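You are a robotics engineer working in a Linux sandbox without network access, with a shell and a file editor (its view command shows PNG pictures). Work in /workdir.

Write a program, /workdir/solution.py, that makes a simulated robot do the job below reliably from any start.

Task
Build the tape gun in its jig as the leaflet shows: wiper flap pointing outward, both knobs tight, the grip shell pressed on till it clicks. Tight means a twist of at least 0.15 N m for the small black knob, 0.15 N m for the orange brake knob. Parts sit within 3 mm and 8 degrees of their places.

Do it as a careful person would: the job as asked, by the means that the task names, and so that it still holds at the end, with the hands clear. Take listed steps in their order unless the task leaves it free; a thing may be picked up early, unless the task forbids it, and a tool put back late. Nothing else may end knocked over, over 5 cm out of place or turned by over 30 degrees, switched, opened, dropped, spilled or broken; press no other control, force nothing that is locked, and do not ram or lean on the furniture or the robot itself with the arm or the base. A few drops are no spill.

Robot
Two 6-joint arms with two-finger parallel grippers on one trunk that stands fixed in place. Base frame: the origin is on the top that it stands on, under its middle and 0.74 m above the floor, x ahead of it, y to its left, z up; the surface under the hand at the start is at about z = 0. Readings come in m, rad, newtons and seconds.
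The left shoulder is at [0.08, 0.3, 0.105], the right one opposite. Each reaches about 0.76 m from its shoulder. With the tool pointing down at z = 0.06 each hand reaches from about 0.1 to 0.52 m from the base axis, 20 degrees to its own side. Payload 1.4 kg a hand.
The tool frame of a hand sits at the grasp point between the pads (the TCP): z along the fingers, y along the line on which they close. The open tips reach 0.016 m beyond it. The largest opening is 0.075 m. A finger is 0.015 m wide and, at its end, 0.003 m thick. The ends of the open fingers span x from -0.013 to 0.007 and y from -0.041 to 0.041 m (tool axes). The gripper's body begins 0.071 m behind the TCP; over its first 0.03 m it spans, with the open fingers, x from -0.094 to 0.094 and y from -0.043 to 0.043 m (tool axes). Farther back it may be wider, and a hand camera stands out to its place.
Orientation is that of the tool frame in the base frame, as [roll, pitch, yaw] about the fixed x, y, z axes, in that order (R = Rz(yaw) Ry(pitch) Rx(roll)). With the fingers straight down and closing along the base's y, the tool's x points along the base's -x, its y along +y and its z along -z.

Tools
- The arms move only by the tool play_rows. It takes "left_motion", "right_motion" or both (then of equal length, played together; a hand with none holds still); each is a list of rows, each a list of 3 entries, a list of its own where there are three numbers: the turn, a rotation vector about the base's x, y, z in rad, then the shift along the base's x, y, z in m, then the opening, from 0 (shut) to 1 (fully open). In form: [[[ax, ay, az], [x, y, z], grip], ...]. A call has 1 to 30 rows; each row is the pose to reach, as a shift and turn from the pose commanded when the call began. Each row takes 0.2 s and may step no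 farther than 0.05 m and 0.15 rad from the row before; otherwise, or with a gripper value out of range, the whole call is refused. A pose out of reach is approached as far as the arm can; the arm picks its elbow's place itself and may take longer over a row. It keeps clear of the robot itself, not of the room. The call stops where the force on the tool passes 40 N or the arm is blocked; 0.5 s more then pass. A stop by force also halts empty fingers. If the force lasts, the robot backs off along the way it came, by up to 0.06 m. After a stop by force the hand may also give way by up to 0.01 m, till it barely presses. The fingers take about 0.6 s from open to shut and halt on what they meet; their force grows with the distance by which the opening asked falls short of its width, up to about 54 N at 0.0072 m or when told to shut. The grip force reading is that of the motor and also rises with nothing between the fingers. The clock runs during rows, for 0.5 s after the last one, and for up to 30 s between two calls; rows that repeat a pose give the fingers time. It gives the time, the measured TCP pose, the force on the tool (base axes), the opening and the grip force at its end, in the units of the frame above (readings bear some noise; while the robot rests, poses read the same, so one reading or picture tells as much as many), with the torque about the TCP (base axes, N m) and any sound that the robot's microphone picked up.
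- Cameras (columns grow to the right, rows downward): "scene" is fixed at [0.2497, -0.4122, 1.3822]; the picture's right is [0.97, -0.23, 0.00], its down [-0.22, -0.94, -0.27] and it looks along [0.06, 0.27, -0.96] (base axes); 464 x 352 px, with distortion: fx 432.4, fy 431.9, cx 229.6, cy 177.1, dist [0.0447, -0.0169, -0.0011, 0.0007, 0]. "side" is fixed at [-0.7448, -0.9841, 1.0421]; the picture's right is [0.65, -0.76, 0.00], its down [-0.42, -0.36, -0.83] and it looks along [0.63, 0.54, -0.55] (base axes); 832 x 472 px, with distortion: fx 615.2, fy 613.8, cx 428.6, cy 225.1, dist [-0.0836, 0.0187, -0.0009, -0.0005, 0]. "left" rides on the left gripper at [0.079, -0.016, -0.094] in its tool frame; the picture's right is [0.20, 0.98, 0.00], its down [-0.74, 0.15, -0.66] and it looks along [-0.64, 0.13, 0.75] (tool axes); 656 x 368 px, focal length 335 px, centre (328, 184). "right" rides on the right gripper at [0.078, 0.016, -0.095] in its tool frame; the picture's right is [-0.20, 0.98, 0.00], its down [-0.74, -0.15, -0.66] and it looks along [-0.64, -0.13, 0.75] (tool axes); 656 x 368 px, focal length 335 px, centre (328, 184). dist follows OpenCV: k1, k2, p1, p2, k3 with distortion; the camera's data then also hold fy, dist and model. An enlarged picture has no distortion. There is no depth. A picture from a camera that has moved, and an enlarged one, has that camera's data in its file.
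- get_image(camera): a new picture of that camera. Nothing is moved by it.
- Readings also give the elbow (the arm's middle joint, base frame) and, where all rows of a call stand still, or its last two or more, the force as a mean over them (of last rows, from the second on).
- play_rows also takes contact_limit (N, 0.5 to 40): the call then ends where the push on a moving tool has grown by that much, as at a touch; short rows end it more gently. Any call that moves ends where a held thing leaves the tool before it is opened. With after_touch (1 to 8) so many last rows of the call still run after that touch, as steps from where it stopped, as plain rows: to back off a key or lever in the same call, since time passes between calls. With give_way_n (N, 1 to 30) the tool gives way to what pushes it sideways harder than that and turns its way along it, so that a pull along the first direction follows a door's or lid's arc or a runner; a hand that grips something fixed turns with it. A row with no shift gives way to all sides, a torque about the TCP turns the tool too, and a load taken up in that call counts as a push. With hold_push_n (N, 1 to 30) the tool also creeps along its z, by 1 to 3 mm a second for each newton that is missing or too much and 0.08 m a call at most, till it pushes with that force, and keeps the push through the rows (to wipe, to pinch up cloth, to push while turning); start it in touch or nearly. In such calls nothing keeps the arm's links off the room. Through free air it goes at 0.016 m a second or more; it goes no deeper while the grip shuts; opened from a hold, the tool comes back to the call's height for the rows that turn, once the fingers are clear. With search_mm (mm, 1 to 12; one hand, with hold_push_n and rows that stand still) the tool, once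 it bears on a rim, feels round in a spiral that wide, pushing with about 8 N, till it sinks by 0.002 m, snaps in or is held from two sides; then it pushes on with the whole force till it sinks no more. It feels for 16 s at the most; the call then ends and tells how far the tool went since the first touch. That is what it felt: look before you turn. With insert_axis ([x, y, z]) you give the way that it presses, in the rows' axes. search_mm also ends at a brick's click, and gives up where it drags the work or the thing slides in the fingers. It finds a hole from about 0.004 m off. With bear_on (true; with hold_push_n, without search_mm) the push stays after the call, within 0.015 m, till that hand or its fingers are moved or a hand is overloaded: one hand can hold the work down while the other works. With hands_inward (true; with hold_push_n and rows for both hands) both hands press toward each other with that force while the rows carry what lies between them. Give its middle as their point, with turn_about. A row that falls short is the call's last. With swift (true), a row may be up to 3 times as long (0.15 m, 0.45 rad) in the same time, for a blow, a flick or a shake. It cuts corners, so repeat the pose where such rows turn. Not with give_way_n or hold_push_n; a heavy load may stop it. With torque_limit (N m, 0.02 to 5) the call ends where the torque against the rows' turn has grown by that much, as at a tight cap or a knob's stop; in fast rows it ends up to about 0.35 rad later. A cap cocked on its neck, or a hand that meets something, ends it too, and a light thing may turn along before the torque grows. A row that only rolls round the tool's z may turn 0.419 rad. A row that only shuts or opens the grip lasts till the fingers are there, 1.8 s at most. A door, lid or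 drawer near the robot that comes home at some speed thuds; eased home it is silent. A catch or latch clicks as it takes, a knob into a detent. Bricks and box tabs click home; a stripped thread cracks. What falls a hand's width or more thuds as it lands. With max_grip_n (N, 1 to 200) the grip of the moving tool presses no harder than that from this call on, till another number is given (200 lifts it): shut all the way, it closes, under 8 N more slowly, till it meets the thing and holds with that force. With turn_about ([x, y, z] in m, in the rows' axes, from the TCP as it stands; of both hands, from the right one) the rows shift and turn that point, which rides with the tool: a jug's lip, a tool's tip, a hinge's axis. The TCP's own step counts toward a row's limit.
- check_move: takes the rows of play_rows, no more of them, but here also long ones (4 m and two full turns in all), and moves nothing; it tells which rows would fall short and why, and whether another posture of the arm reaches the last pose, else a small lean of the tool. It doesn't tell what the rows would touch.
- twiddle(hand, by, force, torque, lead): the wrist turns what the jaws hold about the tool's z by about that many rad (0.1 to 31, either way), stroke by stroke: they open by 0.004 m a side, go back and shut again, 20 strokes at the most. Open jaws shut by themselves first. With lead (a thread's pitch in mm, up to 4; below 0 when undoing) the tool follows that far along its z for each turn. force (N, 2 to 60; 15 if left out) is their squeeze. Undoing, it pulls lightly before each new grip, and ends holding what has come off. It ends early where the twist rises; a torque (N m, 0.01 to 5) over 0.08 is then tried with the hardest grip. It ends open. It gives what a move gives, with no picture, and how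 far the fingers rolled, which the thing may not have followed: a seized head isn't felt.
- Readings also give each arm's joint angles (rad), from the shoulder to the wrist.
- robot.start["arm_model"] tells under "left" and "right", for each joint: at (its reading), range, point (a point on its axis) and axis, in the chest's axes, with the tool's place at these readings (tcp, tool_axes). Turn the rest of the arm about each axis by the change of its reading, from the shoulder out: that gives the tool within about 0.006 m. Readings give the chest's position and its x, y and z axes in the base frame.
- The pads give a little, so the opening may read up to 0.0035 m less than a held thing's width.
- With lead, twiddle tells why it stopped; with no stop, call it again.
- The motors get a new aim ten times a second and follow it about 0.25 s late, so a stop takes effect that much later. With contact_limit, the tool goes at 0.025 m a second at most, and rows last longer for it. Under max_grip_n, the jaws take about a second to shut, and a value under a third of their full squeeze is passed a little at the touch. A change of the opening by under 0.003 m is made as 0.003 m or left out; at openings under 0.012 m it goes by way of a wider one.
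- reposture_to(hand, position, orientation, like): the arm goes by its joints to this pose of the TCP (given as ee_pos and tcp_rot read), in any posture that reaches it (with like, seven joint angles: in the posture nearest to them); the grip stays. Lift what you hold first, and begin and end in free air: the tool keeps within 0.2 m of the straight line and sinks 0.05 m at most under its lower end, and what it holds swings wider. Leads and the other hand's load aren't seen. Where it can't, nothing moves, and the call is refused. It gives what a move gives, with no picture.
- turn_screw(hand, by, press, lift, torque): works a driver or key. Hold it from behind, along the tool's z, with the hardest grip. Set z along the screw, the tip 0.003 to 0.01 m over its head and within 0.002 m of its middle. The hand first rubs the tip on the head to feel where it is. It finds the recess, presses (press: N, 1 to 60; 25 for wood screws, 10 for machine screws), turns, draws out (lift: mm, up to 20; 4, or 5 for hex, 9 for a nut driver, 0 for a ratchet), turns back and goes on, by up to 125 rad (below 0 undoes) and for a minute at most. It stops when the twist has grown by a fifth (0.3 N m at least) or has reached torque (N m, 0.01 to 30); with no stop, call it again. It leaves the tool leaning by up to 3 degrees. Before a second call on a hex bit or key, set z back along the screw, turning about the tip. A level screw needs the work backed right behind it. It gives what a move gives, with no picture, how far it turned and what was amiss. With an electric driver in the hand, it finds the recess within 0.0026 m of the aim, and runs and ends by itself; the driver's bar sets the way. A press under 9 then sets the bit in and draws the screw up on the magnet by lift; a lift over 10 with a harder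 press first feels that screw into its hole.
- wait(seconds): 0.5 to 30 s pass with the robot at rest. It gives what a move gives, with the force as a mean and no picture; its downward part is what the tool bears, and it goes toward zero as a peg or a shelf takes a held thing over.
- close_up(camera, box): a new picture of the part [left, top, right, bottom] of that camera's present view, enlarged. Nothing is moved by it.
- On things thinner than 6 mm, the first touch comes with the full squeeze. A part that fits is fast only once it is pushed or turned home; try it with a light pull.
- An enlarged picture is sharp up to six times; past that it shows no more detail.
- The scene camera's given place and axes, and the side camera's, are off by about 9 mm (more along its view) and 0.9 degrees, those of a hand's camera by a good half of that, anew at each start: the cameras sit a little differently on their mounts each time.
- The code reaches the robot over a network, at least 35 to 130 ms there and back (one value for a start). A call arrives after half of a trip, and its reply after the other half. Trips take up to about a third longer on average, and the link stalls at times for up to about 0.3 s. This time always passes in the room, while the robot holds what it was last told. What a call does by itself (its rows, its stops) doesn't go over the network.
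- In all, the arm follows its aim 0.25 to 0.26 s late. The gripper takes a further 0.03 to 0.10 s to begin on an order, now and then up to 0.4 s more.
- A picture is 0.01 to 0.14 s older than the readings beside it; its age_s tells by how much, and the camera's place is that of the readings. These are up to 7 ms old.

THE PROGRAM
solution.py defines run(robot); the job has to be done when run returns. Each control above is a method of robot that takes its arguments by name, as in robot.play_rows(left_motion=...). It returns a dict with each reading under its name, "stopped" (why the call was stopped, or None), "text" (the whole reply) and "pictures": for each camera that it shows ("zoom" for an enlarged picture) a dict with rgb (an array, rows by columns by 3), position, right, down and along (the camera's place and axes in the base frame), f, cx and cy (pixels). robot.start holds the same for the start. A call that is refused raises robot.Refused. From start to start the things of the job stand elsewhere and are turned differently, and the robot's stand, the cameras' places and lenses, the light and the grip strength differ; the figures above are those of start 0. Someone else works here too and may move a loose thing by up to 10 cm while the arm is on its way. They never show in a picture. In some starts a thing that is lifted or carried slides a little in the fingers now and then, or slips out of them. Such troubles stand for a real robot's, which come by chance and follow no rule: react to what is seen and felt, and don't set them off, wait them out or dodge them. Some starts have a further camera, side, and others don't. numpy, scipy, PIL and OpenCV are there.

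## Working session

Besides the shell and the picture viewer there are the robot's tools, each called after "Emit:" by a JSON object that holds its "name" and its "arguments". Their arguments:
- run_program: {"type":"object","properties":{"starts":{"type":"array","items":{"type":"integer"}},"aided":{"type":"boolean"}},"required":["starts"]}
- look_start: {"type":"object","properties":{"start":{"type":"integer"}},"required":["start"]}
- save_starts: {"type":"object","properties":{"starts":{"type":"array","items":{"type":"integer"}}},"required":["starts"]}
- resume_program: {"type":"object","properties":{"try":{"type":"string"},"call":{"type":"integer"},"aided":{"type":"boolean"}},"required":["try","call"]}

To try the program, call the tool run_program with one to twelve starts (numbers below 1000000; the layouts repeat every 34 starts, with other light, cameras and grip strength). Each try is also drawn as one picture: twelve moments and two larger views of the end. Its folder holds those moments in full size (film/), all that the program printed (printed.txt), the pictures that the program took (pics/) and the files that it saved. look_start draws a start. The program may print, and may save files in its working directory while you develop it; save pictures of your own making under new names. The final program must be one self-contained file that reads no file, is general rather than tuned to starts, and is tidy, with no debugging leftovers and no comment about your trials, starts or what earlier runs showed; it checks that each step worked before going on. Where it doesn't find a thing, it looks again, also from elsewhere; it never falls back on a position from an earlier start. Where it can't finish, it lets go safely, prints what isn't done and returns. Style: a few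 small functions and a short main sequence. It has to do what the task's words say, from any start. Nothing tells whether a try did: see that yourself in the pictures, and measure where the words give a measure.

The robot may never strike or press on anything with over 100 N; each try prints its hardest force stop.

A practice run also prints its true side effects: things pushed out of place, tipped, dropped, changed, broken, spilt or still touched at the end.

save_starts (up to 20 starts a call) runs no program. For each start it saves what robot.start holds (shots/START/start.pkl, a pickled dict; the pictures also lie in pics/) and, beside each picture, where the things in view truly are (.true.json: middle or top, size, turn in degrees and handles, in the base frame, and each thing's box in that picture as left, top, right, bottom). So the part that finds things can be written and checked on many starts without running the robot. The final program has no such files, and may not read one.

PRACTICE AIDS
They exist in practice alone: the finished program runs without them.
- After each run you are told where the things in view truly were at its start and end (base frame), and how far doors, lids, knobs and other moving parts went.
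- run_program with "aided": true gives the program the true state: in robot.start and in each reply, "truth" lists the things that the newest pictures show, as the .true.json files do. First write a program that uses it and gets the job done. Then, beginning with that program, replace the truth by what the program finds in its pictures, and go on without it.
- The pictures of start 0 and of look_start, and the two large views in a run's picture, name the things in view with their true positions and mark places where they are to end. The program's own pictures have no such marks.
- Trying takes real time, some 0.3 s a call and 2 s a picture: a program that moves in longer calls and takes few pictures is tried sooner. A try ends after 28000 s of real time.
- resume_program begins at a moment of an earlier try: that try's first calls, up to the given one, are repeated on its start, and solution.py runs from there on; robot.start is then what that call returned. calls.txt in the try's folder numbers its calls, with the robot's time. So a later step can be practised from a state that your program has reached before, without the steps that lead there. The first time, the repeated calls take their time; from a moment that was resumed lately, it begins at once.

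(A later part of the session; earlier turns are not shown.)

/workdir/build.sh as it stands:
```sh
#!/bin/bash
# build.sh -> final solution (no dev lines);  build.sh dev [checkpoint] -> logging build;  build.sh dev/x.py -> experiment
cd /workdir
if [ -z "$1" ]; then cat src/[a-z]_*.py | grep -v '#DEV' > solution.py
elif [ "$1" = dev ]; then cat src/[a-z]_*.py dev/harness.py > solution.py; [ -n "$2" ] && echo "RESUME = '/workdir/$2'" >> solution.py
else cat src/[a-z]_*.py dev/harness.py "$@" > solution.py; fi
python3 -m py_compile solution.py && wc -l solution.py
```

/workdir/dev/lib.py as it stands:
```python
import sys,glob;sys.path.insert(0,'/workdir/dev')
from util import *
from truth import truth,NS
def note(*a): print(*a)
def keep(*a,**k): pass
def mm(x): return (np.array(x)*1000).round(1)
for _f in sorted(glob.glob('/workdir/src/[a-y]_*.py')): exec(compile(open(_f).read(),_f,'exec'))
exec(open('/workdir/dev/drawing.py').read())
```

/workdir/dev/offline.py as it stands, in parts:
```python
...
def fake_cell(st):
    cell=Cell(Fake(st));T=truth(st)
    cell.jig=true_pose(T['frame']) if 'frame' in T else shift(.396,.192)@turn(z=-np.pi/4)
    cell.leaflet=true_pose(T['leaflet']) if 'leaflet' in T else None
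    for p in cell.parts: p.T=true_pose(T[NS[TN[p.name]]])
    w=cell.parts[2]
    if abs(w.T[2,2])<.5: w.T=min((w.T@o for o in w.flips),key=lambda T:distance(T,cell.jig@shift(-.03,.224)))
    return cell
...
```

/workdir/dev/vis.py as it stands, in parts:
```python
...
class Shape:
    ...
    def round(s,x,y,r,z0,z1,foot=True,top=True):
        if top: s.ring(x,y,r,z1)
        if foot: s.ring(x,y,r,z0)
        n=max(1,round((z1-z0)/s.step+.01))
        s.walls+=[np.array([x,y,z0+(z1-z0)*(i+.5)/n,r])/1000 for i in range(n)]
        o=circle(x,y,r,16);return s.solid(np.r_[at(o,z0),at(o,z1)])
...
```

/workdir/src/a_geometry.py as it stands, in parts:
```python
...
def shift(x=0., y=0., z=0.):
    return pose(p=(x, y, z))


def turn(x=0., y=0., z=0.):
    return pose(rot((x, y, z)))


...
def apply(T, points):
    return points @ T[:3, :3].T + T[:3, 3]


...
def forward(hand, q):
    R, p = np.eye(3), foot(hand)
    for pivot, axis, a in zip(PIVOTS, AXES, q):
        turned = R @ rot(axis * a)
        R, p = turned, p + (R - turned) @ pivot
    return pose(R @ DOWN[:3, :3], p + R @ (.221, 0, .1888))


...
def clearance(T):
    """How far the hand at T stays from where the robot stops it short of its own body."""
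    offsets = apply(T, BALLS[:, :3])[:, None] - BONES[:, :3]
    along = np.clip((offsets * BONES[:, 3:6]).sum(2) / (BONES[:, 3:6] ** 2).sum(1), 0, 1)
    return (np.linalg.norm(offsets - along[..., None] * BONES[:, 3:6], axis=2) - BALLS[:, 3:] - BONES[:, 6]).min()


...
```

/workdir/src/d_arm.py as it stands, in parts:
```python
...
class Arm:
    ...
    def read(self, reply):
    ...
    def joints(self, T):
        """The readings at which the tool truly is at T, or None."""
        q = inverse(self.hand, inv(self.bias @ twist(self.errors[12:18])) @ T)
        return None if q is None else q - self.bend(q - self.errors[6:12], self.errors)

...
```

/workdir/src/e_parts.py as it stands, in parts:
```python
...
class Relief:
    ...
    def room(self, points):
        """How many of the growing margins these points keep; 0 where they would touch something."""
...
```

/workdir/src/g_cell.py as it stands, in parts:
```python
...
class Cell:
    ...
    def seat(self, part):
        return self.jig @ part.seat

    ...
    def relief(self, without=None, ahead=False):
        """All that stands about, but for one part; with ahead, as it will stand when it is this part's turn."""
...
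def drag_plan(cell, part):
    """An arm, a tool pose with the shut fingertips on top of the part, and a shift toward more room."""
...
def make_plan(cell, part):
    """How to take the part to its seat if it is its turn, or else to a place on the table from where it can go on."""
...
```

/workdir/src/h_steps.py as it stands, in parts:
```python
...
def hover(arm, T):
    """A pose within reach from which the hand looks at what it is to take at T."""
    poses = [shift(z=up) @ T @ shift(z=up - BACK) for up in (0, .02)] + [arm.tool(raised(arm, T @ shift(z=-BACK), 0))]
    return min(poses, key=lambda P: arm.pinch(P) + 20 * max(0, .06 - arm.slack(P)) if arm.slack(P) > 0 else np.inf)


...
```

```bash
cd /workdir && cat > dev/fuzz.py <<'E'
exec(open('/workdir/dev/offline.py').read())
import time
rng=np.random.default_rng(int(sys.argv[1]))
for n in range(int(sys.argv[2])):
    st=int(rng.integers(34));cell=fake_cell(st)
    for part in cell.parts:
        if abs(part.T[2,2])<.5 and st!=13: part.T[2,3]=.008
    i=int(rng.integers(10));part=cell.parts[i]
    if abs(part.T[2,2])<.5: continue
    T0=part.T;rel=cell.relief(part)
    for k in range(60):
        a=rng.uniform(0,7);d=rng.uniform(.05,.1);T=shift(d*np.cos(a),d*np.sin(a))@T0@turn(z=rng.uniform(-.5,.5))
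        if rel.room(apply(T,part.skin)*(1,1,0))>=3 and T[0,3]>.08: break
    else: continue
    part.T=T
    for p in cell.parts[:i]: p.T=cell.seat(p);p.seated=True
    s=''
    try:
        p=make_plan(cell,part);H=hover(p.arm,p.source)
        c=[clearance(forward(p.arm.hand,p.arm.joints(X))) for X in (p.source,H)]
        s='%s %.1f %s clr %.3f %.3f'%(p.arm.hand,p.cost,'relay' if p.relay is not None else '',*c)
    except Trouble:
        try: arm,Tt,way=drag_plan(cell,part);s='DRAG %s %s clr %.3f'%(arm.hand,way.round(2),clearance(Tt))
        except Trouble: s='NONE'
    print(st,part.name,T[:2,3].round(3),s,flush=True)
E
./build.sh dev; timeout 400 python3 dev/fuzz.py 1 300 > /tmp/f1.txt 2>&1 & timeout 400 python3 dev/fuzz.py 2 300 > /tmp/f2.txt 2>&1; wait; cat /tmp/f1.txt /tmp/f2.txt | wc -l;  cat /tmp/f1.txt /tmp/f2.txt | grep -E "NONE|DRAG|Error|clr -|[0-9] -0\.0[0-9]*$"
```

```text
2035 solution.py
576
12 guide roller [0.815 0.499] NONE
12 grip shell [0.152 0.268] left 10.2  clr -0.006 0.004
12 cover [0.685 0.325] DRAG left [-0.03  0.1   0.  ] clr 0.390
12 guide roller [0.832 0.467] NONE
12 cover [0.652 0.378] DRAG left [-0.08  0.08  0.  ] clr 0.362
```

Emit:
{"name": "run_program", "arguments": {"starts": [246,253,241,266,270,242,269,256,250,280,287,314]}}

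```text
start 246: the program ran to its end; ended at 2302 s after 991 calls; force stops 0; side effects: none; picture: runs/042_start246/film.png
truly, at the start (base frame, m): pressure roller middle [0.112, -0.11, 0.025], turned -178.0 degrees; guide roller middle [0.381, 0.193, 0.025], turned -94.0 degrees; tape wiper middle [0.387, -0.09, 0.025], turned 160.0 degrees; roller cover middle [0.408, -0.016, 0.02], turned -89.0 degrees; tape hub middle [0.397, -0.538, 0.026], turned -94.0 degrees; small tape roll middle [0.448, -0.433, 0.024], turned 144.0 degrees; retaining disc middle [0.31, -0.597, 0.007], turned 113.0 degrees; small black knob middle [0.232, -0.07, 0.008], turned -36.0 degrees; orange brake knob middle [0.231, -0.274, 0.008], turned 153.0 degrees; grip shell middle [0.513, -0.233, 0.008], turned -119.0 degrees; tape gun frame middle [0.344, -0.234, 0.053], turned 0.0 degrees; tape gun leaflet middle [0.696, -0.107, 0.133], turned -92.0 degrees
truly, at the end (base frame, m): pressure roller middle [0.29, -0.196, 0.04], turned 81.0 degrees; guide roller middle [0.325, -0.208, 0.04], turned -58.0 degrees; tape wiper middle [0.271, -0.153, 0.04], turned -1.0 degrees; roller cover middle [0.304, -0.18, 0.071], turned 0.0 degrees; tape hub middle [0.385, -0.168, 0.041], turned -33.0 degrees; small tape roll middle [0.384, -0.168, 0.042], turned -176.0 degrees; retaining disc middle [0.386, -0.168, 0.073], turned -178.0 degrees; small black knob middle [0.318, -0.154, 0.083], turned -43.0 degrees; orange brake knob middle [0.385, -0.168, 0.088], turned 139.0 degrees; grip shell middle [0.38, -0.282, 0.048], turned 0.0 degrees; tape gun frame middle [0.344, -0.234, 0.053], turned 0.0 degrees
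A step went wrong: the orange knob lay where no grasp could take it.
A step went wrong: the orange knob lay where no grasp could take it.
A step went wrong: the orange knob lay where no grasp could take it.
A step went wrong: the orange knob lay where no grasp could take it.
A step went wrong: the orange knob does not go on.
The tape gun is built.

start 253: the program ran to its end; ended at 1516 s after 666 calls; force stops 0; side effects: none; picture: runs/042_start253/film.png
truly, at the start (base frame, m): pressure roller middle [0.22, 0.225, 0.025], turned 35.0 degrees; guide roller middle [0.418, 0.536, 0.025], turned -80.0 degrees; tape wiper middle [0.144, 0.227, 0.025], turned 71.0 degrees; roller cover middle [0.412, 0.344, 0.02], turned -88.0 degrees; tape hub middle [0.225, -0.077, 0.026], turned -6.0 degrees; small tape roll middle [0.389, -0.074, 0.024], turned 55.0 degrees; retaining disc middle [0.188, -0.183, 0.007], turned -8.0 degrees; small black knob middle [0.236, 0.383, 0.008], turned 132.0 degrees; orange brake knob middle [0.373, -0.161, 0.008], turned -164.0 degrees; grip shell middle [0.486, -0.007, 0.008], turned 159.0 degrees; tape gun frame middle [0.344, 0.116, 0.053], turned 0.0 degrees; tape gun leaflet middle [0.672, 0.234, 0.133], turned -84.0 degrees
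truly, at the end (base frame, m): pressure roller middle [0.29, 0.154, 0.04], turned 15.0 degrees; guide roller middle [0.325, 0.142, 0.04], turned -141.0 degrees; tape wiper middle [0.271, 0.196, 0.04], turned 0.0 degrees; roller cover middle [0.305, 0.17, 0.071], turned 0.0 degrees; tape hub middle [0.385, 0.182, 0.041], turned 44.0 degrees; small tape roll middle [0.386, 0.182, 0.042], turned 85.0 degrees; retaining disc middle [0.385, 0.182, 0.073], turned 48.0 degrees; small black knob middle [0.318, 0.196, 0.083], turned -162.0 degrees; orange brake knob middle [0.385, 0.182, 0.088], turned -157.0 degrees; grip shell middle [0.38, 0.068, 0.048], turned -180.0 degrees
The tape gun is built.

start 241: the program ran to its end; ended at 1449 s after 663 calls; force stops 0; side effects: none; picture: runs/042_start241/film.png
truly, at the start (base frame, m): pressure roller middle [0.359, 0.151, 0.025], turned -91.0 degrees; guide roller middle [0.494, 0.045, 0.025], turned -72.0 degrees; tape wiper middle [0.401, 0.101, 0.025], turned 156.0 degrees; roller cover middle [0.381, -0.012, 0.019], turned -94.0 degrees; tape hub middle [0.515, -0.21, 0.026], turned 49.0 degrees; small tape roll middle [0.462, -0.49, 0.024], turned -26.0 degrees; retaining disc middle [0.271, -0.481, 0.007], turned -140.0 degrees; small black knob middle [0.473, -0.125, 0.008], turned -120.0 degrees; orange brake knob middle [0.349, -0.385, 0.008], turned 39.0 degrees; grip shell middle [0.14, -0.403, 0.008], turned 175.0 degrees; tape gun frame middle [0.344, -0.234, 0.053], turned 0.0 degrees
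truly, at the end (base frame, m): pressure roller middle [0.29, -0.197, 0.04], turned -92.0 degrees; guide roller middle [0.324, -0.208, 0.04], turned -128.0 degrees; tape wiper middle [0.27, -0.154, 0.04], turned -1.0 degrees; roller cover middle [0.303, -0.18, 0.071], turned 0.0 degrees; tape hub middle [0.384, -0.168, 0.041], turned 58.0 degrees; small tape roll middle [0.384, -0.168, 0.042], turned 23.0 degrees; retaining disc middle [0.384, -0.168, 0.073], turned -81.0 degrees; small black knob middle [0.318, -0.154, 0.083], turned -106.0 degrees; orange brake knob middle [0.385, -0.168, 0.088], turned 137.0 degrees; grip shell middle [0.38, -0.282, 0.048], turned -180.0 degrees
The tape gun is built.

start 266: the program ran to its end; ended at 1574 s after 682 calls; force stops 0; side effects: none; picture: runs/042_start266/film.png
truly, at the start (base frame, m): pressure roller middle [0.31, 0.221, 0.025], turned -116.0 degrees; guide roller middle [0.411, 0.369, 0.025], turned 124.0 degrees; tape wiper middle [0.483, 0.029, 0.025], turned 127.0 degrees; roller cover middle [0.413, 0.14, 0.02], turned -90.0 degrees; tape hub middle [0.351, -0.244, 0.026], turned 66.0 degrees; small tape roll middle [0.41, -0.407, 0.024], turned 24.0 degrees; retaining disc middle [0.177, -0.029, 0.007], turned 127.0 degrees; small black knob middle [0.204, 0.04, 0.008], turned 24.0 degrees; orange brake knob middle [0.128, -0.214, 0.008], turned 7.0 degrees; grip shell middle [0.513, -0.18, 0.008], turned 51.0 degrees; tape gun frame middle [0.344, -0.084, 0.053], turned 0.0 degrees; tape gun leaflet middle [0.711, -0.067, 0.133], turned -88.0 degrees
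truly, at the end (base frame, m): pressure roller middle [0.29, -0.046, 0.04], turned -126.0 degrees; guide roller middle [0.325, -0.058, 0.04], turned 82.0 degrees; tape wiper middle [0.27, -0.004, 0.04], turned 0.0 degrees; roller cover middle [0.304, -0.03, 0.071], turned 0.0 degrees; tape hub middle [0.385, -0.019, 0.041], turned 99.0 degrees; small tape roll middle [0.385, -0.019, 0.042], turned 74.0 degrees; retaining disc middle [0.385, -0.018, 0.073], turned 98.0 degrees; small black knob middle [0.318, -0.004, 0.083], turned -43.0 degrees; orange brake knob middle [0.385, -0.018, 0.088], turned 141.0 degrees; grip shell middle [0.38, -0.132, 0.048], turned -180.0 degrees
The tape gun is built.

start 270: the program ran to its end; ended at 1609 s after 693 calls; force stops 0; side effects: none; picture: runs/042_start270/film.png
truly, at the start (base frame, m): pressure roller middle [0.405, 0.133, 0.025], turned -53.0 degrees; guide roller middle [0.408, -0.065, 0.025], turned -19.0 degrees; tape wiper middle [0.107, 0.116, 0.025], turned 7.0 degrees; roller cover middle [0.312, 0.134, 0.02], turned -93.0 degrees; tape hub middle [0.034, -0.154, 0.026], turned -161.0 degrees; small tape roll middle [0.395, -0.252, 0.024], turned 45.0 degrees; retaining disc middle [0.281, -0.243, 0.007], turned -106.0 degrees; small black knob middle [0.392, -0.113, 0.008], turned -49.0 degrees; orange brake knob middle [0.332, 0.06, 0.008], turned -163.0 degrees; grip shell middle [0.351, -0.435, 0.008], turned -20.0 degrees; tape gun leaflet middle [0.581, -0.14, 0.133], turned -83.0 degrees; tape gun frame middle [0.244, -0.084, 0.053], turned 0.0 degrees
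truly, at the end (base frame, m): pressure roller middle [0.189, -0.047, 0.04], turned -61.0 degrees; guide roller middle [0.224, -0.058, 0.04], turned -74.0 degrees; tape wiper middle [0.17, -0.005, 0.04], turned 1.0 degrees; roller cover middle [0.204, -0.03, 0.071], turned 0.0 degrees; tape hub middle [0.284, -0.018, 0.041], turned -144.0 degrees; small tape roll middle [0.284, -0.018, 0.042], turned 91.0 degrees; retaining disc middle [0.285, -0.018, 0.073], turned 45.0 degrees; small black knob middle [0.218, -0.004, 0.083], turned 17.0 degrees; orange brake knob middle [0.285, -0.018, 0.088], turned -100.0 degrees; grip shell middle [0.28, -0.132, 0.048], turned 179.0 degrees
The tape gun is built.

start 242: the program ran to its end; ended at 1519 s after 664 calls; force stops 0; side effects: none; picture: runs/042_start242/film.png
truly, at the start (base frame, m): pressure roller middle [0.226, 0.025, 0.025], turned 124.0 degrees; guide roller middle [0.158, 0.06, 0.025], turned -178.0 degrees; tape wiper middle [0.183, -0.104, 0.025], turned 19.0 degrees; roller cover middle [0.418, 0.037, 0.02], turned -91.0 degrees; tape hub middle [0.485, -0.056, 0.026], turned 127.0 degrees; small tape roll middle [0.162, -0.357, 0.024], turned 130.0 degrees; retaining disc middle [0.424, -0.328, 0.007], turned 179.0 degrees; small black knob middle [0.308, 0.122, 0.008], turned 31.0 degrees; orange brake knob middle [0.39, -0.439, 0.008], turned 141.0 degrees; grip shell middle [0.558, -0.441, 0.008], turned 156.0 degrees; tape gun frame middle [0.344, -0.184, 0.053], turned 0.0 degrees; tape gun leaflet middle [0.648, -0.106, 0.133], turned -94.0 degrees
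truly, at the end (base frame, m): pressure roller middle [0.29, -0.146, 0.04], turned 93.0 degrees; guide roller middle [0.324, -0.157, 0.04], turned 103.0 degrees; tape wiper middle [0.27, -0.103, 0.04], turned 0.0 degrees; roller cover middle [0.304, -0.13, 0.071], turned 0.0 degrees; tape hub middle [0.385, -0.117, 0.041], turned 115.0 degrees; small tape roll middle [0.384, -0.117, 0.042], turned 80.0 degrees; retaining disc middle [0.385, -0.118, 0.073], turned -141.0 degrees; small black knob middle [0.318, -0.104, 0.083], turned 18.0 degrees; orange brake knob middle [0.385, -0.118, 0.088], turned -161.0 degrees; grip shell middle [0.38, -0.232, 0.048], turned -180.0 degrees
The tape gun is built.

start 269: the program ran to its end; ended at 1531 s after 704 calls; force stops 0; side effects: none; picture: runs/042_start269/film.png
truly, at the start (base frame, m): pressure roller middle [0.214, -0.08, 0.025], turned -2.0 degrees; guide roller middle [0.305, -0.384, 0.025], turned 113.0 degrees; tape wiper middle [0.212, 0.101, 0.025], turned 59.0 degrees; roller cover middle [0.413, -0.01, 0.02], turned -90.0 degrees; tape hub middle [0.482, -0.329, 0.026], turned -179.0 degrees; small tape roll middle [0.227, -0.489, 0.024], turned -159.0 degrees; retaining disc middle [0.375, -0.585, 0.007], turned -116.0 degrees; small black knob middle [0.512, 0.095, 0.008], turned 119.0 degrees; orange brake knob middle [0.325, -0.484, 0.008], turned -166.0 degrees; grip shell middle [0.498, -0.11, 0.008], turned 139.0 degrees; tape gun frame middle [0.344, -0.234, 0.053], turned 0.0 degrees; tape gun leaflet middle [0.662, -0.144, 0.133], turned -90.0 degrees
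truly, at the end (base frame, m): pressure roller middle [0.29, -0.196, 0.04], turned -86.0 degrees; guide roller middle [0.324, -0.208, 0.04], turned 133.0 degrees; tape wiper middle [0.271, -0.154, 0.04], turned 0.0 degrees; roller cover middle [0.304, -0.18, 0.071], turned 0.0 degrees; tape hub middle [0.385, -0.169, 0.041], turned -147.0 degrees; small tape roll middle [0.384, -0.169, 0.042], turned -89.0 degrees; retaining disc middle [0.385, -0.169, 0.073], turned -51.0 degrees; small black knob middle [0.318, -0.154, 0.083], turned 79.0 degrees; orange brake knob middle [0.385, -0.168, 0.088], turned -102.0 degrees; grip shell middle [0.38, -0.282, 0.048], turned 180.0 degrees; tape gun frame middle [0.344, -0.234, 0.053], turned 0.0 degrees
A step went wrong: the wiper slipped out of the fingers.
A step went wrong: the hub is not where it was.
The tape gun is built.

start 256: the program ran to its end; ended at 1824 s after 812 calls; force stops 0; side effects: none; picture: runs/042_start256/film.png
truly, at the start (base frame, m): pressure roller middle [0.15, 0.421, 0.025], turned -91.0 degrees; guide roller middle [0.496, 0.534, 0.025], turned -80.0 degrees; tape wiper middle [0.372, 0.528, 0.025], turned -130.0 degrees; roller cover middle [0.413, 0.44, 0.02], turned -90.0 degrees; tape hub middle [0.41, 0.021, 0.026], turned -4.0 degrees; small tape roll middle [0.426, -0.178, 0.024], turned 81.0 degrees; retaining disc middle [0.129, -0.038, 0.007], turned -31.0 degrees; small black knob middle [0.2, 0.295, 0.008], turned 53.0 degrees; orange brake knob middle [0.323, 0.011, 0.008], turned 160.0 degrees; grip shell middle [0.18, 0.074, 0.008], turned -89.0 degrees; tape gun frame middle [0.344, 0.216, 0.053], turned 0.0 degrees
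truly, at the end (base frame, m): pressure roller middle [0.291, 0.254, 0.04], turned 117.0 degrees; guide roller middle [0.325, 0.242, 0.04], turned -110.0 degrees; tape wiper middle [0.271, 0.296, 0.04], turned 0.0 degrees; roller cover middle [0.304, 0.27, 0.071], turned 0.0 degrees; tape hub middle [0.385, 0.282, 0.041], turned 36.0 degrees; small tape roll middle [0.385, 0.283, 0.042], turned 172.0 degrees; retaining disc middle [0.386, 0.282, 0.073], turned 50.0 degrees; small black knob middle [0.318, 0.296, 0.083], turned 17.0 degrees; orange brake knob middle [0.385, 0.282, 0.088], turned 139.0 degrees; grip shell middle [0.38, 0.168, 0.048], turned -180.0 degrees
A step went wrong: a move is out of reach.
A step went wrong: the fingers missed the wiper.
The tape gun is built.

start 250: the program ran to its end; ended at 1597 s after 704 calls; force stops 0; side effects: none; picture: runs/042_start250/film.png
truly, at the start (base frame, m): pressure roller middle [0.676, 0.471, 0.025], turned 75.0 degrees; guide roller middle [0.737, 0.449, 0.025], turned 113.0 degrees; tape wiper middle [0.454, 0.521, 0.025], turned -52.0 degrees; roller cover middle [0.603, 0.302, 0.02], turned -135.0 degrees; tape hub middle [0.155, -0.053, 0.026], turned 155.0 degrees; small tape roll middle [0.196, 0.087, 0.024], turned 139.0 degrees; retaining disc middle [0.243, -0.157, 0.007], turned -43.0 degrees; small black knob middle [0.237, 0.298, 0.008], turned 34.0 degrees; orange brake knob middle [0.305, 0.062, 0.008], turned 103.0 degrees; grip shell middle [0.231, 0.218, 0.008], turned -46.0 degrees; tape gun leaflet middle [0.609, 0.037, 0.133], turned -128.0 degrees
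truly, at the end (base frame, m): pressure roller middle [0.429, 0.248, 0.04], turned -46.0 degrees; guide roller middle [0.4, 0.225, 0.04], turned 179.0 degrees; tape wiper middle [0.4, 0.301, 0.04], turned -45.0 degrees; roller cover middle [0.406, 0.259, 0.071], turned -45.0 degrees; tape hub middle [0.471, 0.21, 0.041], turned -143.0 degrees; small tape roll middle [0.47, 0.21, 0.042], turned -177.0 degrees; retaining disc middle [0.472, 0.21, 0.073], turned 8.0 degrees; small black knob middle [0.434, 0.268, 0.083], turned 91.0 degrees; orange brake knob middle [0.472, 0.21, 0.088], turned 154.0 degrees; grip shell middle [0.388, 0.133, 0.048], turned -45.0 degrees
The tape gun is built.

start 280: the program ran to its end; ended at 1765 s after 764 calls; force stops 0; side effects: none; picture: runs/042_start280/film.png
truly, at the start (base frame, m): pressure roller middle [0.112, -0.11, 0.025], turned -178.0 degrees; guide roller middle [0.381, 0.193, 0.025], turned -94.0 degrees; tape wiper middle [0.387, -0.09, 0.025], turned 160.0 degrees; roller cover middle [0.408, -0.016, 0.02], turned -89.0 degrees; tape hub middle [0.397, -0.538, 0.026], turned -94.0 degrees; small tape roll middle [0.448, -0.433, 0.024], turned 144.0 degrees; retaining disc middle [0.31, -0.597, 0.007], turned 113.0 degrees; small black knob middle [0.232, -0.07, 0.008], turned -36.0 degrees; orange brake knob middle [0.231, -0.274, 0.008], turned 153.0 degrees; grip shell middle [0.513, -0.233, 0.008], turned -119.0 degrees; tape gun frame middle [0.344, -0.234, 0.053], turned 0.0 degrees; tape gun leaflet middle [0.696, -0.107, 0.133], turned -92.0 degrees
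truly, at the end (base frame, m): pressure roller middle [0.29, -0.196, 0.04], turned 73.0 degrees; guide roller middle [0.324, -0.208, 0.04], turned -67.0 degrees; tape wiper middle [0.271, -0.154, 0.04], turned 0.0 degrees; roller cover middle [0.304, -0.18, 0.071], turned 0.0 degrees; tape hub middle [0.385, -0.169, 0.041], turned -33.0 degrees; small tape roll middle [0.384, -0.169, 0.042], turned -174.0 degrees; retaining disc middle [0.386, -0.168, 0.073], turned -178.0 degrees; small black knob middle [0.318, -0.154, 0.083], turned -45.0 degrees; orange brake knob middle [0.385, -0.168, 0.088], turned 138.0 degrees; grip shell middle [0.38, -0.282, 0.048], turned 0.0 degrees
A step went wrong: the orange knob lay where no grasp could take it.
The tape gun is built.

start 287: the program ran to its end; ended at 1509 s after 663 calls; force stops 0; side effects: none; picture: runs/042_start287/film.png
truly, at the start (base frame, m): pressure roller middle [0.22, 0.225, 0.025], turned 35.0 degrees; guide roller middle [0.418, 0.536, 0.025], turned -80.0 degrees; tape wiper middle [0.144, 0.227, 0.025], turned 71.0 degrees; roller cover middle [0.412, 0.344, 0.02], turned -88.0 degrees; tape hub middle [0.225, -0.077, 0.026], turned -6.0 degrees; small tape roll middle [0.389, -0.074, 0.024], turned 55.0 degrees; retaining disc middle [0.188, -0.183, 0.007], turned -8.0 degrees; small black knob middle [0.236, 0.383, 0.008], turned 132.0 degrees; orange brake knob middle [0.373, -0.161, 0.008], turned -164.0 degrees; grip shell middle [0.486, -0.007, 0.008], turned 159.0 degrees; tape gun frame middle [0.344, 0.116, 0.053], turned 0.0 degrees; tape gun leaflet middle [0.672, 0.234, 0.133], turned -84.0 degrees
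truly, at the end (base frame, m): pressure roller middle [0.291, 0.154, 0.04], turned 15.0 degrees; guide roller middle [0.325, 0.142, 0.04], turned -142.0 degrees; tape wiper middle [0.271, 0.196, 0.04], turned 0.0 degrees; roller cover middle [0.304, 0.169, 0.071], turned 0.0 degrees; tape hub middle [0.385, 0.181, 0.041], turned 55.0 degrees; small tape roll middle [0.386, 0.182, 0.042], turned 88.0 degrees; retaining disc middle [0.386, 0.182, 0.073], turned 43.0 degrees; small black knob middle [0.318, 0.196, 0.083], turned -102.0 degrees; orange brake knob middle [0.385, 0.182, 0.088], turned -158.0 degrees; grip shell middle [0.38, 0.068, 0.048], turned -180.0 degrees
The tape gun is built.

start 314: the program ran to its end; ended at 1580 s after 686 calls; force stops 0; side effects: none; picture: runs/042_start314/film.png
truly, at the start (base frame, m): pressure roller middle [0.112, -0.11, 0.025], turned -178.0 degrees; guide roller middle [0.381, 0.193, 0.025], turned -94.0 degrees; tape wiper middle [0.387, -0.09, 0.025], turned 160.0 degrees; roller cover middle [0.408, -0.016, 0.02], turned -89.0 degrees; tape hub middle [0.397, -0.538, 0.026], turned -94.0 degrees; small tape roll middle [0.448, -0.433, 0.024], turned 144.0 degrees; retaining disc middle [0.31, -0.597, 0.007], turned 113.0 degrees; small black knob middle [0.232, -0.07, 0.008], turned -36.0 degrees; orange brake knob middle [0.231, -0.274, 0.008], turned 153.0 degrees; grip shell middle [0.513, -0.233, 0.008], turned -119.0 degrees; tape gun frame middle [0.344, -0.234, 0.053], turned 0.0 degrees; tape gun leaflet middle [0.696, -0.107, 0.133], turned -92.0 degrees
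truly, at the end (base frame, m): pressure roller middle [0.291, -0.196, 0.04], turned -139.0 degrees; guide roller middle [0.324, -0.208, 0.04], turned -67.0 degrees; tape wiper middle [0.271, -0.154, 0.04], turned 0.0 degrees; roller cover middle [0.304, -0.18, 0.071], turned 0.0 degrees; tape hub middle [0.385, -0.168, 0.041], turned -34.0 degrees; small tape roll middle [0.385, -0.168, 0.042], turned -176.0 degrees; retaining disc middle [0.385, -0.168, 0.073], turned 178.0 degrees; small black knob middle [0.318, -0.154, 0.083], turned -45.0 degrees; orange brake knob middle [0.385, -0.168, 0.088], turned -163.0 degrees; grip shell middle [0.38, -0.282, 0.048], turned 0.0 degrees
The tape gun is built.
```

```bash
cd /workdir; awk '/checkpoint done retaining/,/checkpoint on orange/' runs/042_start246/log.txt | cut -c1-170 | grep -v "jig share" | head -130
```

```text
[505] checkpoint done retaining disc real 1422
[520]    fit 102 orange knob share 0.82 n 213 d [-0.4 -0.   0.3] z [   5.5   -6.7 1000. ]
[520] drag right [ 217.2 -297.    30.2] [ 0.0747  0.0662 -0.995 ] [  -0. -110.    0.]
[525]    on [-1.6 -0.7  1.3] [-1.7  0.3 10.2]
[526]    dragged [  -2.6 -110.    -8.8] [ 1.  -0.2 -1. ]
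[527] TROUBLE the orange knob lay where no grasp could take it 
[544]    lies {0: (0.25, 220), 1: (0.82, 215), -1: (0.43, 254)}
[545]    fit 104 orange knob share 0.83 n 215 d [-0.  -0.4 -0.3] z [  -2.2   -0.9 1000. ]
[549]    lies {0: (0.24, 217), 1: (0.82, 216), -1: (0.43, 253)}
[550]    fit 106 orange knob share 0.84 n 214 d [-0.1 -0.2 -0.2] z [   0.2   -6.3 1000. ]
[550] drag right [ 216.5 -292.8   30.3] [ 0.0789 -0.0612 -0.995 ] [  -0. -110.    0.]
[554]    on [-0.2  0.3  1.3] [ 0.2 -0.9 10.2]
[555]    dragged [  -1.8 -109.6   -7.6] [-2.2  2.1 -0.2]
[556] TROUBLE the orange knob lay where no grasp could take it 
[569] found orange knob 0.87 [ 215.5 -301.4   13.6] 0.0
[575]    lies {0: (0.54, 255), 1: (0.31, 214), -1: (0.2, 211)}
[576]    fit 108 orange knob share 0.78 n 256 d [-0.8  2.1  1. ] z [-233.6 -972.3    8.3]
[580]    lies {0: (0.51, 250), 1: (0.26, 219), -1: (0.2, 203)}
[581]    fit 110 orange knob share 0.76 n 251 d [-0.2  0.6  0.4] z [-233.1 -972.5    0.7]
[581] orange knob right cost 15.0 relay [ 0.2531 -0.0614 -0.9655] [-0.  0. -1.]
[585]    travel lack 1
[589]    fit 111 orange knob share 0.64 n 219 d [-0.3 -0.3 -0.2] z [-228.5 -973.5    0.9]
[590]    travel lack 1
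[597]    lies {0: (0.51, 250), 1: (0.3, 221), -1: (0.16, 212)}
[598]    fit 113 orange knob share 0.76 n 254 d [-0.1  0.5  0.4] z [-231.8 -972.8    0.3]
[598] drag right [ 212.9 -310.2   42.5] [ 0.0226  0.0972 -0.995 ] [  -0. -110.    0.]
[606]    on [13.  -3.1 -0.6] [0.9 1.1 5.8]
[607]    dragged [  -0.7 -109.5   -8.1] [0.2 0.2 0.3]
[608] TROUBLE the orange knob lay where no grasp could take it 
[622] found orange knob 0.86 [ 217.6 -335.    -0. ] 1.0
[626]    lies {0: (0.28, 189), 1: (0.54, 215), -1: (0.78, 253)}
[627]    fit 115 orange knob share 0.79 n 253 d [ 0.1 -0.1 -0.1] z [   -6.1     0.2 -1000. ]
[631]    lies {0: (0.31, 184), 1: (0.53, 217), -1: (0.77, 251)}
[632]    fit 117 orange knob share 0.78 n 263 d [ 0.  -0.1 -0.3] z [   -8.6     1.8 -1000. ]
[632] drag right [ 218.8 -336.1   30.9] [ 0.0884  0.0463 -0.995 ] [  -0. -110.    0.]
[636]    on [-0.3 -0.4  1.1] [-1.3 -0.8 10.9]
[637]    dragged [ -1.5 -92.3   1.7] [0.2 4.8 9.4]
[638] TROUBLE the orange knob lay where no grasp could take it 
[651] found orange knob 0.9 [ 216.2 -423.    -0. ] 1.0
[655]    lies {0: (0.23, 218), 1: (0.44, 218), -1: (0.7, 245)}
[656]    fit 119 orange knob share 0.71 n 260 d [ 0.1 -0.  -0.1] z [   -8.3    -3.2 -1000. ]
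[656] orange knob right cost 7.6 relay [-0.1678  0.6472 -0.7436] [ 0.6436  0.3716 -0.6691]
[660]    fit 120 orange knob share 0.77 n 255 d [ 0.5 -0.8  0.6] z [   4.7  -10.3 -999.9]
[665]    shut 28.2 [ -0.4   0.7  -5.    1.  -21.4  -1.8] [ 0.8 -1.9  2.9]
[670]    fit 121 held share 0.72 n 243 d [-1.4 -0.3  4.7  2.1 33.   9.9]
[672]    put [ -1.8   2.3   1.5  -3.2 -17.8   6.5] [-0.9 -1.3  1.5]
[694]    lies {0: (0.62, 214), 1: (0.29, 202), -1: (0.14, 261)}
[695]    fit 123 orange knob share 0.65 n 210 d [ 0.3 -0.  -0.4] z [859.5 511.1   6.4]
[695] orange knob left cost 4.5  [-0.6036 -0.2337 -0.7623] [-0.0081 -0.766  -0.6428]
[699]    fit 124 orange knob share 0.65 n 187 d [ 0.9  0.7 -1.6] z [858.8 512.2   3.9]
[704]    shut 28.2 [ 1.1 -0.3 -3.  11.4 -4.6  3.3] [0.2 0.4 1.5]
[709]    fit 125 held share 0.74 n 134 d [  3.2  -1.   -3.4  12.7 -27.7  15.5]
[709]    off [-2.1  6.2] tool [  7.   -1.8  -2.5  17.3 -15.2  -3.5]
[712]    fit 127 held share 0.71 n 125 d [-1.5  0.9  2.6  1.1 38.7  8. ]
[712]    off [ 0.4 -2.8] tool [ 0.5  0.3  5.1 -0.7 39.9  7.3]
[715]    fit 129 held share 0.73 n 127 d [ 0.   0.1 -0.  25.  -0.3 20.2]
[715]    off [-2.1  0.6] tool [ 1.3 -1.9  0.3 26.1  7.  16.8]
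[718]    fit 131 held share 0.68 n 128 d [-0.1 -0.1  0.1 -5.6  0.8 -4.9]
[718]    off [-0.7  0.7] tool [-0.4 -0.6 -1.1 -3.8  6.6 -7.8]
[719]    in [ 1.  -4.2 13.8] [-2.7  1.9  0.4]
[720]    down 0 [ 3.  -5.2 14.1] [-0.9  1.4  1.1]
[721]    down 0.004 [ 1.8 -2.9 14.5] [-1.   1.4  0.5]
[722]    down 0.005 [ 1.5 -3.4 13.7] [0.  0.  0.6]
[725]    fit 133 held share 0.67 n 128 d [ 0.   0.  -0.1  6.7  1.5 -1.8]
[725]    off [ 1.6 -2.7] tool [ -4.6   1.5  -0.6   3.6 -14.6   6.5]
[728]    fit 135 held share 0.72 n 125 d [ -0.1  -0.1   0.1 -17.6  -0.3 -12.3]
[728]    off [ 0.2 -0.1] tool [ -0.4   0.   -0.  -17.8   2.9 -14.2]
[731]    fit 137 held share 0.71 n 123 d [  0.   -0.1  -0.  -15.7  -0.7 -14. ]
[731]    off [0.5 0.4] tool [  0.2   0.3  -0.3 -18.5   0.2  -9.7]
[734]    fit 139 held share 0.69 n 130 d [ 0.1 -0.4 -0.1  3.7 -2.  -3.8]
[734]    jig not seen 0.8445659304273124 51
[734]    off [-0.6  0.3] tool [ 2.  -0.5  1.3  4.8  1.6 -8.7]
[735]    in [ 1.2 -4.4 15.3] [ 3.4 -3.9  3.2]
[736]    down 0 [ 1.4 -5.9 13.9] [ 2.6 -0.9  3.3]
[737]    down 0.004 [ 0.5 -3.4 14.6] [ 3.8 -5.   2.2]
[738]    down 0.005 [ 1.9 -1.5 14.1] [-0.6  0.7  0.5]
[741]    fit 140 held share 0.70 n 123 d [-0.2  0.1  0.2  1.9  6.  -0.6]
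[741]    off [1.2 0.7] tool [-3.6  1.2 -4.  -0.5 -7.7  6.1]
[744]    fit 142 held share 0.64 n 135 d [  1.4   0.2  -2.3   1.6 -37.   11.3]
[744]    off [1.9 2.3] tool [  1.2   1.7  -2.9  -1.  -36.4   9.4]
[747]    fit 144 held share 0.75 n 134 d [ -0.7  -0.4   1.4  -5.6  23.1 -16.1]
[747]    off [-0.7 -0.7] tool [ -0.7  -0.6   1.   -3.6  26.  -14.5]
[750]    fit 146 held share 0.66 n 140 d [  0.6  -0.   -1.1  28.8 -23.4  29.2]
[750]    off [0.2 1.1] tool [  3.    0.3   0.6  29.  -23.8  29.5]
[753]    fit 148 held share 0.74 n 129 d [-0.6  0.2  1.1  1.9 21.9 -0.6]
[753]    off [-0.1 -0.9] tool [ 0.2 -0.1  2.   3.7 24.9  1.7]
[755]    in [-0.4 -4.6  8.8] [-1.5  2.9  0.1]
[758]    fit 150 held share 0.68 n 125 d [ -0.6   0.4   1.  -28.6  12.8 -12.4]
[758]    off [ 1.6 -9.4] tool [ -9.2   1.    4.5 -27.5  -3.2  -2.8]
[761]    fit 152 held share 0.63 n 138 d [  1.4  -0.2  -2.3 -15.3 -33.2 -18.8]
[761]    jig not seen 0.8560922959970619 54
[761]    off [-0.   2.3] tool [  2.4  -0.   -1.7 -16.1 -30.6 -21.7]
[764]    fit 153 held share 0.71 n 125 d [-1.3  0.2  2.3 -3.7 34.8 -1.8]
[764]    off [-0.1 -2.3] tool [-0.7 -0.   3.2  0.2 33.6 -2.5]
[767]    fit 155 held share 0.67 n 139 d [  1.3  -0.2  -2.2   6.2 -35.1  10.6]
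[767]    off [-0.3  2.4] tool [  0.3  -0.4  -3.8   6.1 -33.9  10.2]
[770]    fit 157 held share 0.75 n 130 d [ -0.7   0.    1.2 -16.4  19.7 -11.6]
[770]    off [ 0.6 -0.6] tool [  0.7   0.6   1.9 -15.   21.8 -10.3]
[772]    in [ 1.1 -3.1 14.1] [-1.2  0.6  0.3]
[773]    down 0 [ 1.1 -5.3 14. ] [0.8 0.  0.9]
[774]    down 0.004 [ 2.4 -2.7 14.7] [-0.3 -1.2  0.8]
[775]    down 0.005 [ 2.  -3.5 14.1] [-0.5 -0.2  0.6]
[778]    fit 159 held share 0.64 n 140 d [  0.5  -0.4  -0.9  49.2 -20.2  29.2]
[778]    off [-1.2 -2.1] tool [ -7.   -1.1  -4.5  45.3 -44.1  43.1]
[781]    fit 161 held share 0.73 n 132 d [ -0.4   0.6   0.8 -16.9  22.9  -8.8]
[781]    off [-0.2 -0.4] tool [  1.4  -0.3   2.2 -16.5  24.7 -11.1]
[784]    fit 163 held share 0.66 n 134 d [  0.6  -0.1  -1.    1.6 -21.8   6.9]
[784]    jig not seen 0.8469641138131935 58
[784]    off [-0.4  1. ] tool [  0.6  -0.4  -1.4   4.5 -22.6   6. ]
[787]    fit 164 held share 0.67 n 133 d [ -0.1  -0.1   0.1 -21.5   4.3 -12.3]
[787]    off [-0.6 -0.3] tool [ -0.9  -0.7  -0.2 -21.2   4.6 -12.3]
[790]    fit 166 held share 0.71 n 131 d [ 0.1  0.1 -0.1 18.3 -1.8 11.3]
[790]    off [1.3 0. ] tool [-2.1  1.3 -2.  16.8 -4.7 14.2]
[792]    in [ 1.4 -4.6 10.6] [ 3.2 -4.7  1.7]
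[793]    down 0 [ 1.7 -5.   9.8] [ 0.3 -0.3  1.6]
[794]    down 0.004 [ 2.8 -4.2  9.9] [-0.5  1.4 -0.3]
[795]    down 0.005 [ 3.5 -3.   9.1] [-1.7  0.8 -0.1]
[798]    fit 168 held share 0.63 n 132 d [-0.2 -0.4  0.3 12.   9.3 -9.6]
[798]    off [ 6.7 -2.8] tool [ -5.3   6.6  -0.9   0.9 -11.1   0.5]
[801]    fit 170 held share 0.62 n 135 d [  0.1   0.3  -0.2 -36.4  -1.2 -10.5]
[801]    off [ 0.  -0.6] tool [ -0.8  -0.4   0.1 -36.6  -2.2  -8.2]
[804]    fit 172 held share 0.71 n 132 d [0.  0.  0.1 7.7 6.3 9.5]
[804]    jig not seen 0.8613133334629581 59
[804]    off [-0.1 -0.1] tool [ 0.8 -0.   1.1  8.2  9.   7.3]
[805]    in [ 1.7 -3.6 10.8] [ 0.8 -2.  -0.5]
[806]    down 0 [ 1.9 -4.4  9.4] [0.3 0.3 1.2]
[807]    down 0.004 [ 2. -4. 10.] [ 0.8 -0.3  0.1]
[808]    down 0.005 [ 2.1 -4.  10.7] [ 1.3 -2.   1.7]
[809] TROUBLE the orange knob does not go on 
[812]    fit 173 held share 0.63 n 118 d [-1.   0.3  1.9 18.3 37.6  2.9]
```

```bash
cd /workdir && awk '/checkpoint done retaining/,/checkpoint on orange/' runs/042_start280/log.txt | cut -c1-170 | grep -v "jig share" | head -50; echo ======; awk '/checkpoint done guide/,/checkpoint on wiper/' runs/042_start256/log.txt | cut -c1-170 | grep -v "jig share"| head -70
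```

```text
[496] checkpoint done retaining disc real 1426
[512]    fit 99 orange knob share 0.92 n 217 d [0.6 0.9 0.9] z [ 16.4  -0.2 999.9]
[512] drag right [ 235.9 -276.4   30.8] [ 0.0667  0.0743 -0.995 ] [  -0. -110.    0.]
[516]    on [-0.1  0.6  0.9] [-0.4 -0.8 10.2]
[517]    dragged [  -2.4 -110.1   -8.7] [-0.9  0.6 -0.6]
[518] TROUBLE the orange knob lay where no grasp could take it 
[535]    lies {0: (0.28, 205), 1: (0.92, 220), -1: (0.49, 253)}
[536]    fit 101 orange knob share 0.92 n 220 d [ 0.2 -0.2 -0.2] z [  8.3  -5.5 999.9]
[536] orange knob left cost 7.4  [ 0.5563 -0.3064 -0.7724] [ 0.56   -0.3156 -0.766 ]
[543]    fit 102 orange knob share 0.77 n 215 d [ 0.8  0.8 -1.1] z [   0.7   -6.8 1000. ]
[543] orange knob right cost 16.1 relay [ 0.6307 -0.3402 -0.6975] [ 0.623  -0.3597 -0.6947]
[550]    fit 103 orange knob share 0.73 n 216 d [ 0.4 -1.9  0.9] z [  -3.7   -2.2 1000. ]
[555]    lies {0: (0.27, 224), 1: (0.85, 217), -1: (0.47, 249)}
[556]    fit 105 orange knob share 0.84 n 224 d [ 0.2 -0.1  0.1] z [ -8.9  11.6 999.9]
[556] orange knob left cost 7.9  [ 0.5686 -0.3211 -0.7574] [ 0.56   -0.3156 -0.766 ]
[563]    fit 106 orange knob share 0.76 n 218 d [ 1.3  1.4 -1.7] z [   3.    -2.3 1000. ]
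[563] orange knob right cost 15.9 relay [ 0.6289 -0.3438 -0.6973] [ 0.623  -0.3597 -0.6947]
[570]    fit 107 orange knob share 0.72 n 212 d [ 0.5 -1.9  1.4] z [  -4.1   -2.3 1000. ]
[575]    shut 28.0 [ 0.   0.8 -0.8 -8.9 -2.8  6.2] [ 0.3 -0.9  0.3]
[579]    fit 108 held share 0.66 n 150 d [ 0.6  0.1  0.8  6.5  0.7 -1.2]
[581]    put [ -2.5   0.6   0.9 -10.1 -13.3   1.3] [-0.2  0.7  4.9]
[598] orange knob right cost 0.5  [ 0.1504  0.0868 -0.9848] [ 0.1495  0.0884 -0.9848]
[603]    fit 109 orange knob share 0.82 n 216 d [ 1.5 -1.2  1.1] z [  8.9   9.1 999.9]
[608]    shut 28.0 [ 0.   0.2  1.1  0.9  0.5 -0.9] [-0.2 -0.5 -0.9]
[612]    fit 110 held share 0.85 n 191 d [ -1.2  -0.   -0.4  -2.  -10.3   1.3]
[612]    off [0.4 0.4] tool [ -2.1   0.2 -10.4   0.7  -8.4   3.9]
[615]    fit 112 held share 0.82 n 200 d [ 0.2  0.  -0.2 -4.7  2.5 -1.7]
[615]    off [-1.3 -0.9] tool [ 1.4 -0.2 -0.2 -3.7  7.8 -0.9]
[618]    fit 114 held share 0.83 n 188 d [ -0.1  -0.    0.2   3.1  -2.1 -12.8]
[618]    off [0.3 0.5] tool [-0.4  0.4  0.5  2.5 -2.7 -9.6]
[619]    in [1.2 0.7 7.4] [-0.5  0.6 -0.2]
[624]    fit 117 orange knob share 0.80 n 216 d [-0.1 -0.6  0.1] z [  6.2  11.9 999.9]
[624]    placed [ 0.6  6.6 22.9] 
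[624] checkpoint on orange knob real 1768
======
[183] checkpoint done guide roller real 455
[194] wiper left cost 2.6 relay [ 0. -0. -1.] [ 0.  0. -1.]
[198]    fit 40 wiper share 0.86 n 272 d [-0.1 11.5  0.3] z [  -1.4   -9.9 1000. ]
[203]    shut 0.0 [-1.1 -3.5 -2.9 24.7  1.6 -2.8] [-0.5  1.3  5.3]
[203] TROUBLE the fingers missed the wiper 
[205]    travel lack 2
[216] found wiper 0.83 [389.5 515.8   7.9] 0.0
[219]    jig not seen 0.0 0
[220]    lies {0: (0.78, 335), 1: (0.25, 314)}
[221]    fit 41 wiper share 0.79 n 325 d [-0.1  0.  -0.1] z [-801.7  597.7    8. ]
[221] wiper left cost 3.9 relay [ 0.5163 -0.3725 -0.7711] [-0.3116 -0.6998 -0.6428]
[225]    fit 42 wiper share 0.79 n 341 d [-0.6  0.1  1. ] z [-800.4  598.3   36.4]
[230]    shut 43.3 [0.2 0.  0.1 1.  1.8 1.4] [ 0.5 -0.1  1.3]
[235]    fit 43 held share 0.67 n 303 d [  2.1  -0.9   0.2 -20.1 -71.7   2.1]
[237]    put [ -2.1   0.9  -1.4  -6.9 -14.8   5.7] [ 1.4 -0.3  2.5]
[254] wiper left cost 0.8  [ 0.  0. -1.] [-0.  0. -1.]
[259]    fit 44 wiper share 0.83 n 319 d [1.3 0.8 0.2] z [  5.   10.4 999.9]
[264]    shut 15.5 [ 0.1 -1.1  0.8  5.6 -1.7  1.9] [-0.2  0.8  0. ]
[269]    fit 45 held share 0.84 n 231 d [ -1.4   0.1  -1.1 -10.1   2.7  -3.2]
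[269]    off [ 0.9 -0.1] tool [-1.  -0.4 -8.3 -8.9  2.9 -6.9]
[272]    fit 47 held share 0.82 n 225 d [ 0.1  0.  -0.1  1.2  0.7 -0.9]
[272]    off [0.4 0.6] tool [-0.4  0.6 -0.9  0.   0.8 -2.9]
[275]    fit 49 held share 0.82 n 231 d [-0.1 -0.   0.   0.6  0.1  0.7]
[275]    off [-0.6  0.8] tool [ 0.6  0.8  1.   1.  -0.3  0.4]
[278]    fit 51 held share 0.82 n 224 d [ 0.1  0.  -0.1  0.7 -1.  -1.8]
[278]    off [-0.  -0.3] tool [ 0.1 -0.3 -0.2 -1.4 -3.  -0.4]
[279]    in [ 0.4 -0.3 43. ] [2.1 0.3 0. ]
[280]    down 0 [ 0.9  0.5 27.2] [ 0.2  0.2 -0.1]
[281]    down 0 [ 1.3  0.9 11.4] [3.1 0.1 0.6]
[282]    down 0 [ 1.6  0.4 -0.5] [-0.5  1.   2. ]
[287]    fit 54 wiper share 0.81 n 328 d [ 1.1  0.1 -0.9] z [  -1.6    2.5 1000. ]
[287]    placed [ 1.1 -0.9  4.2] 
[287] checkpoint on wiper real 753
```

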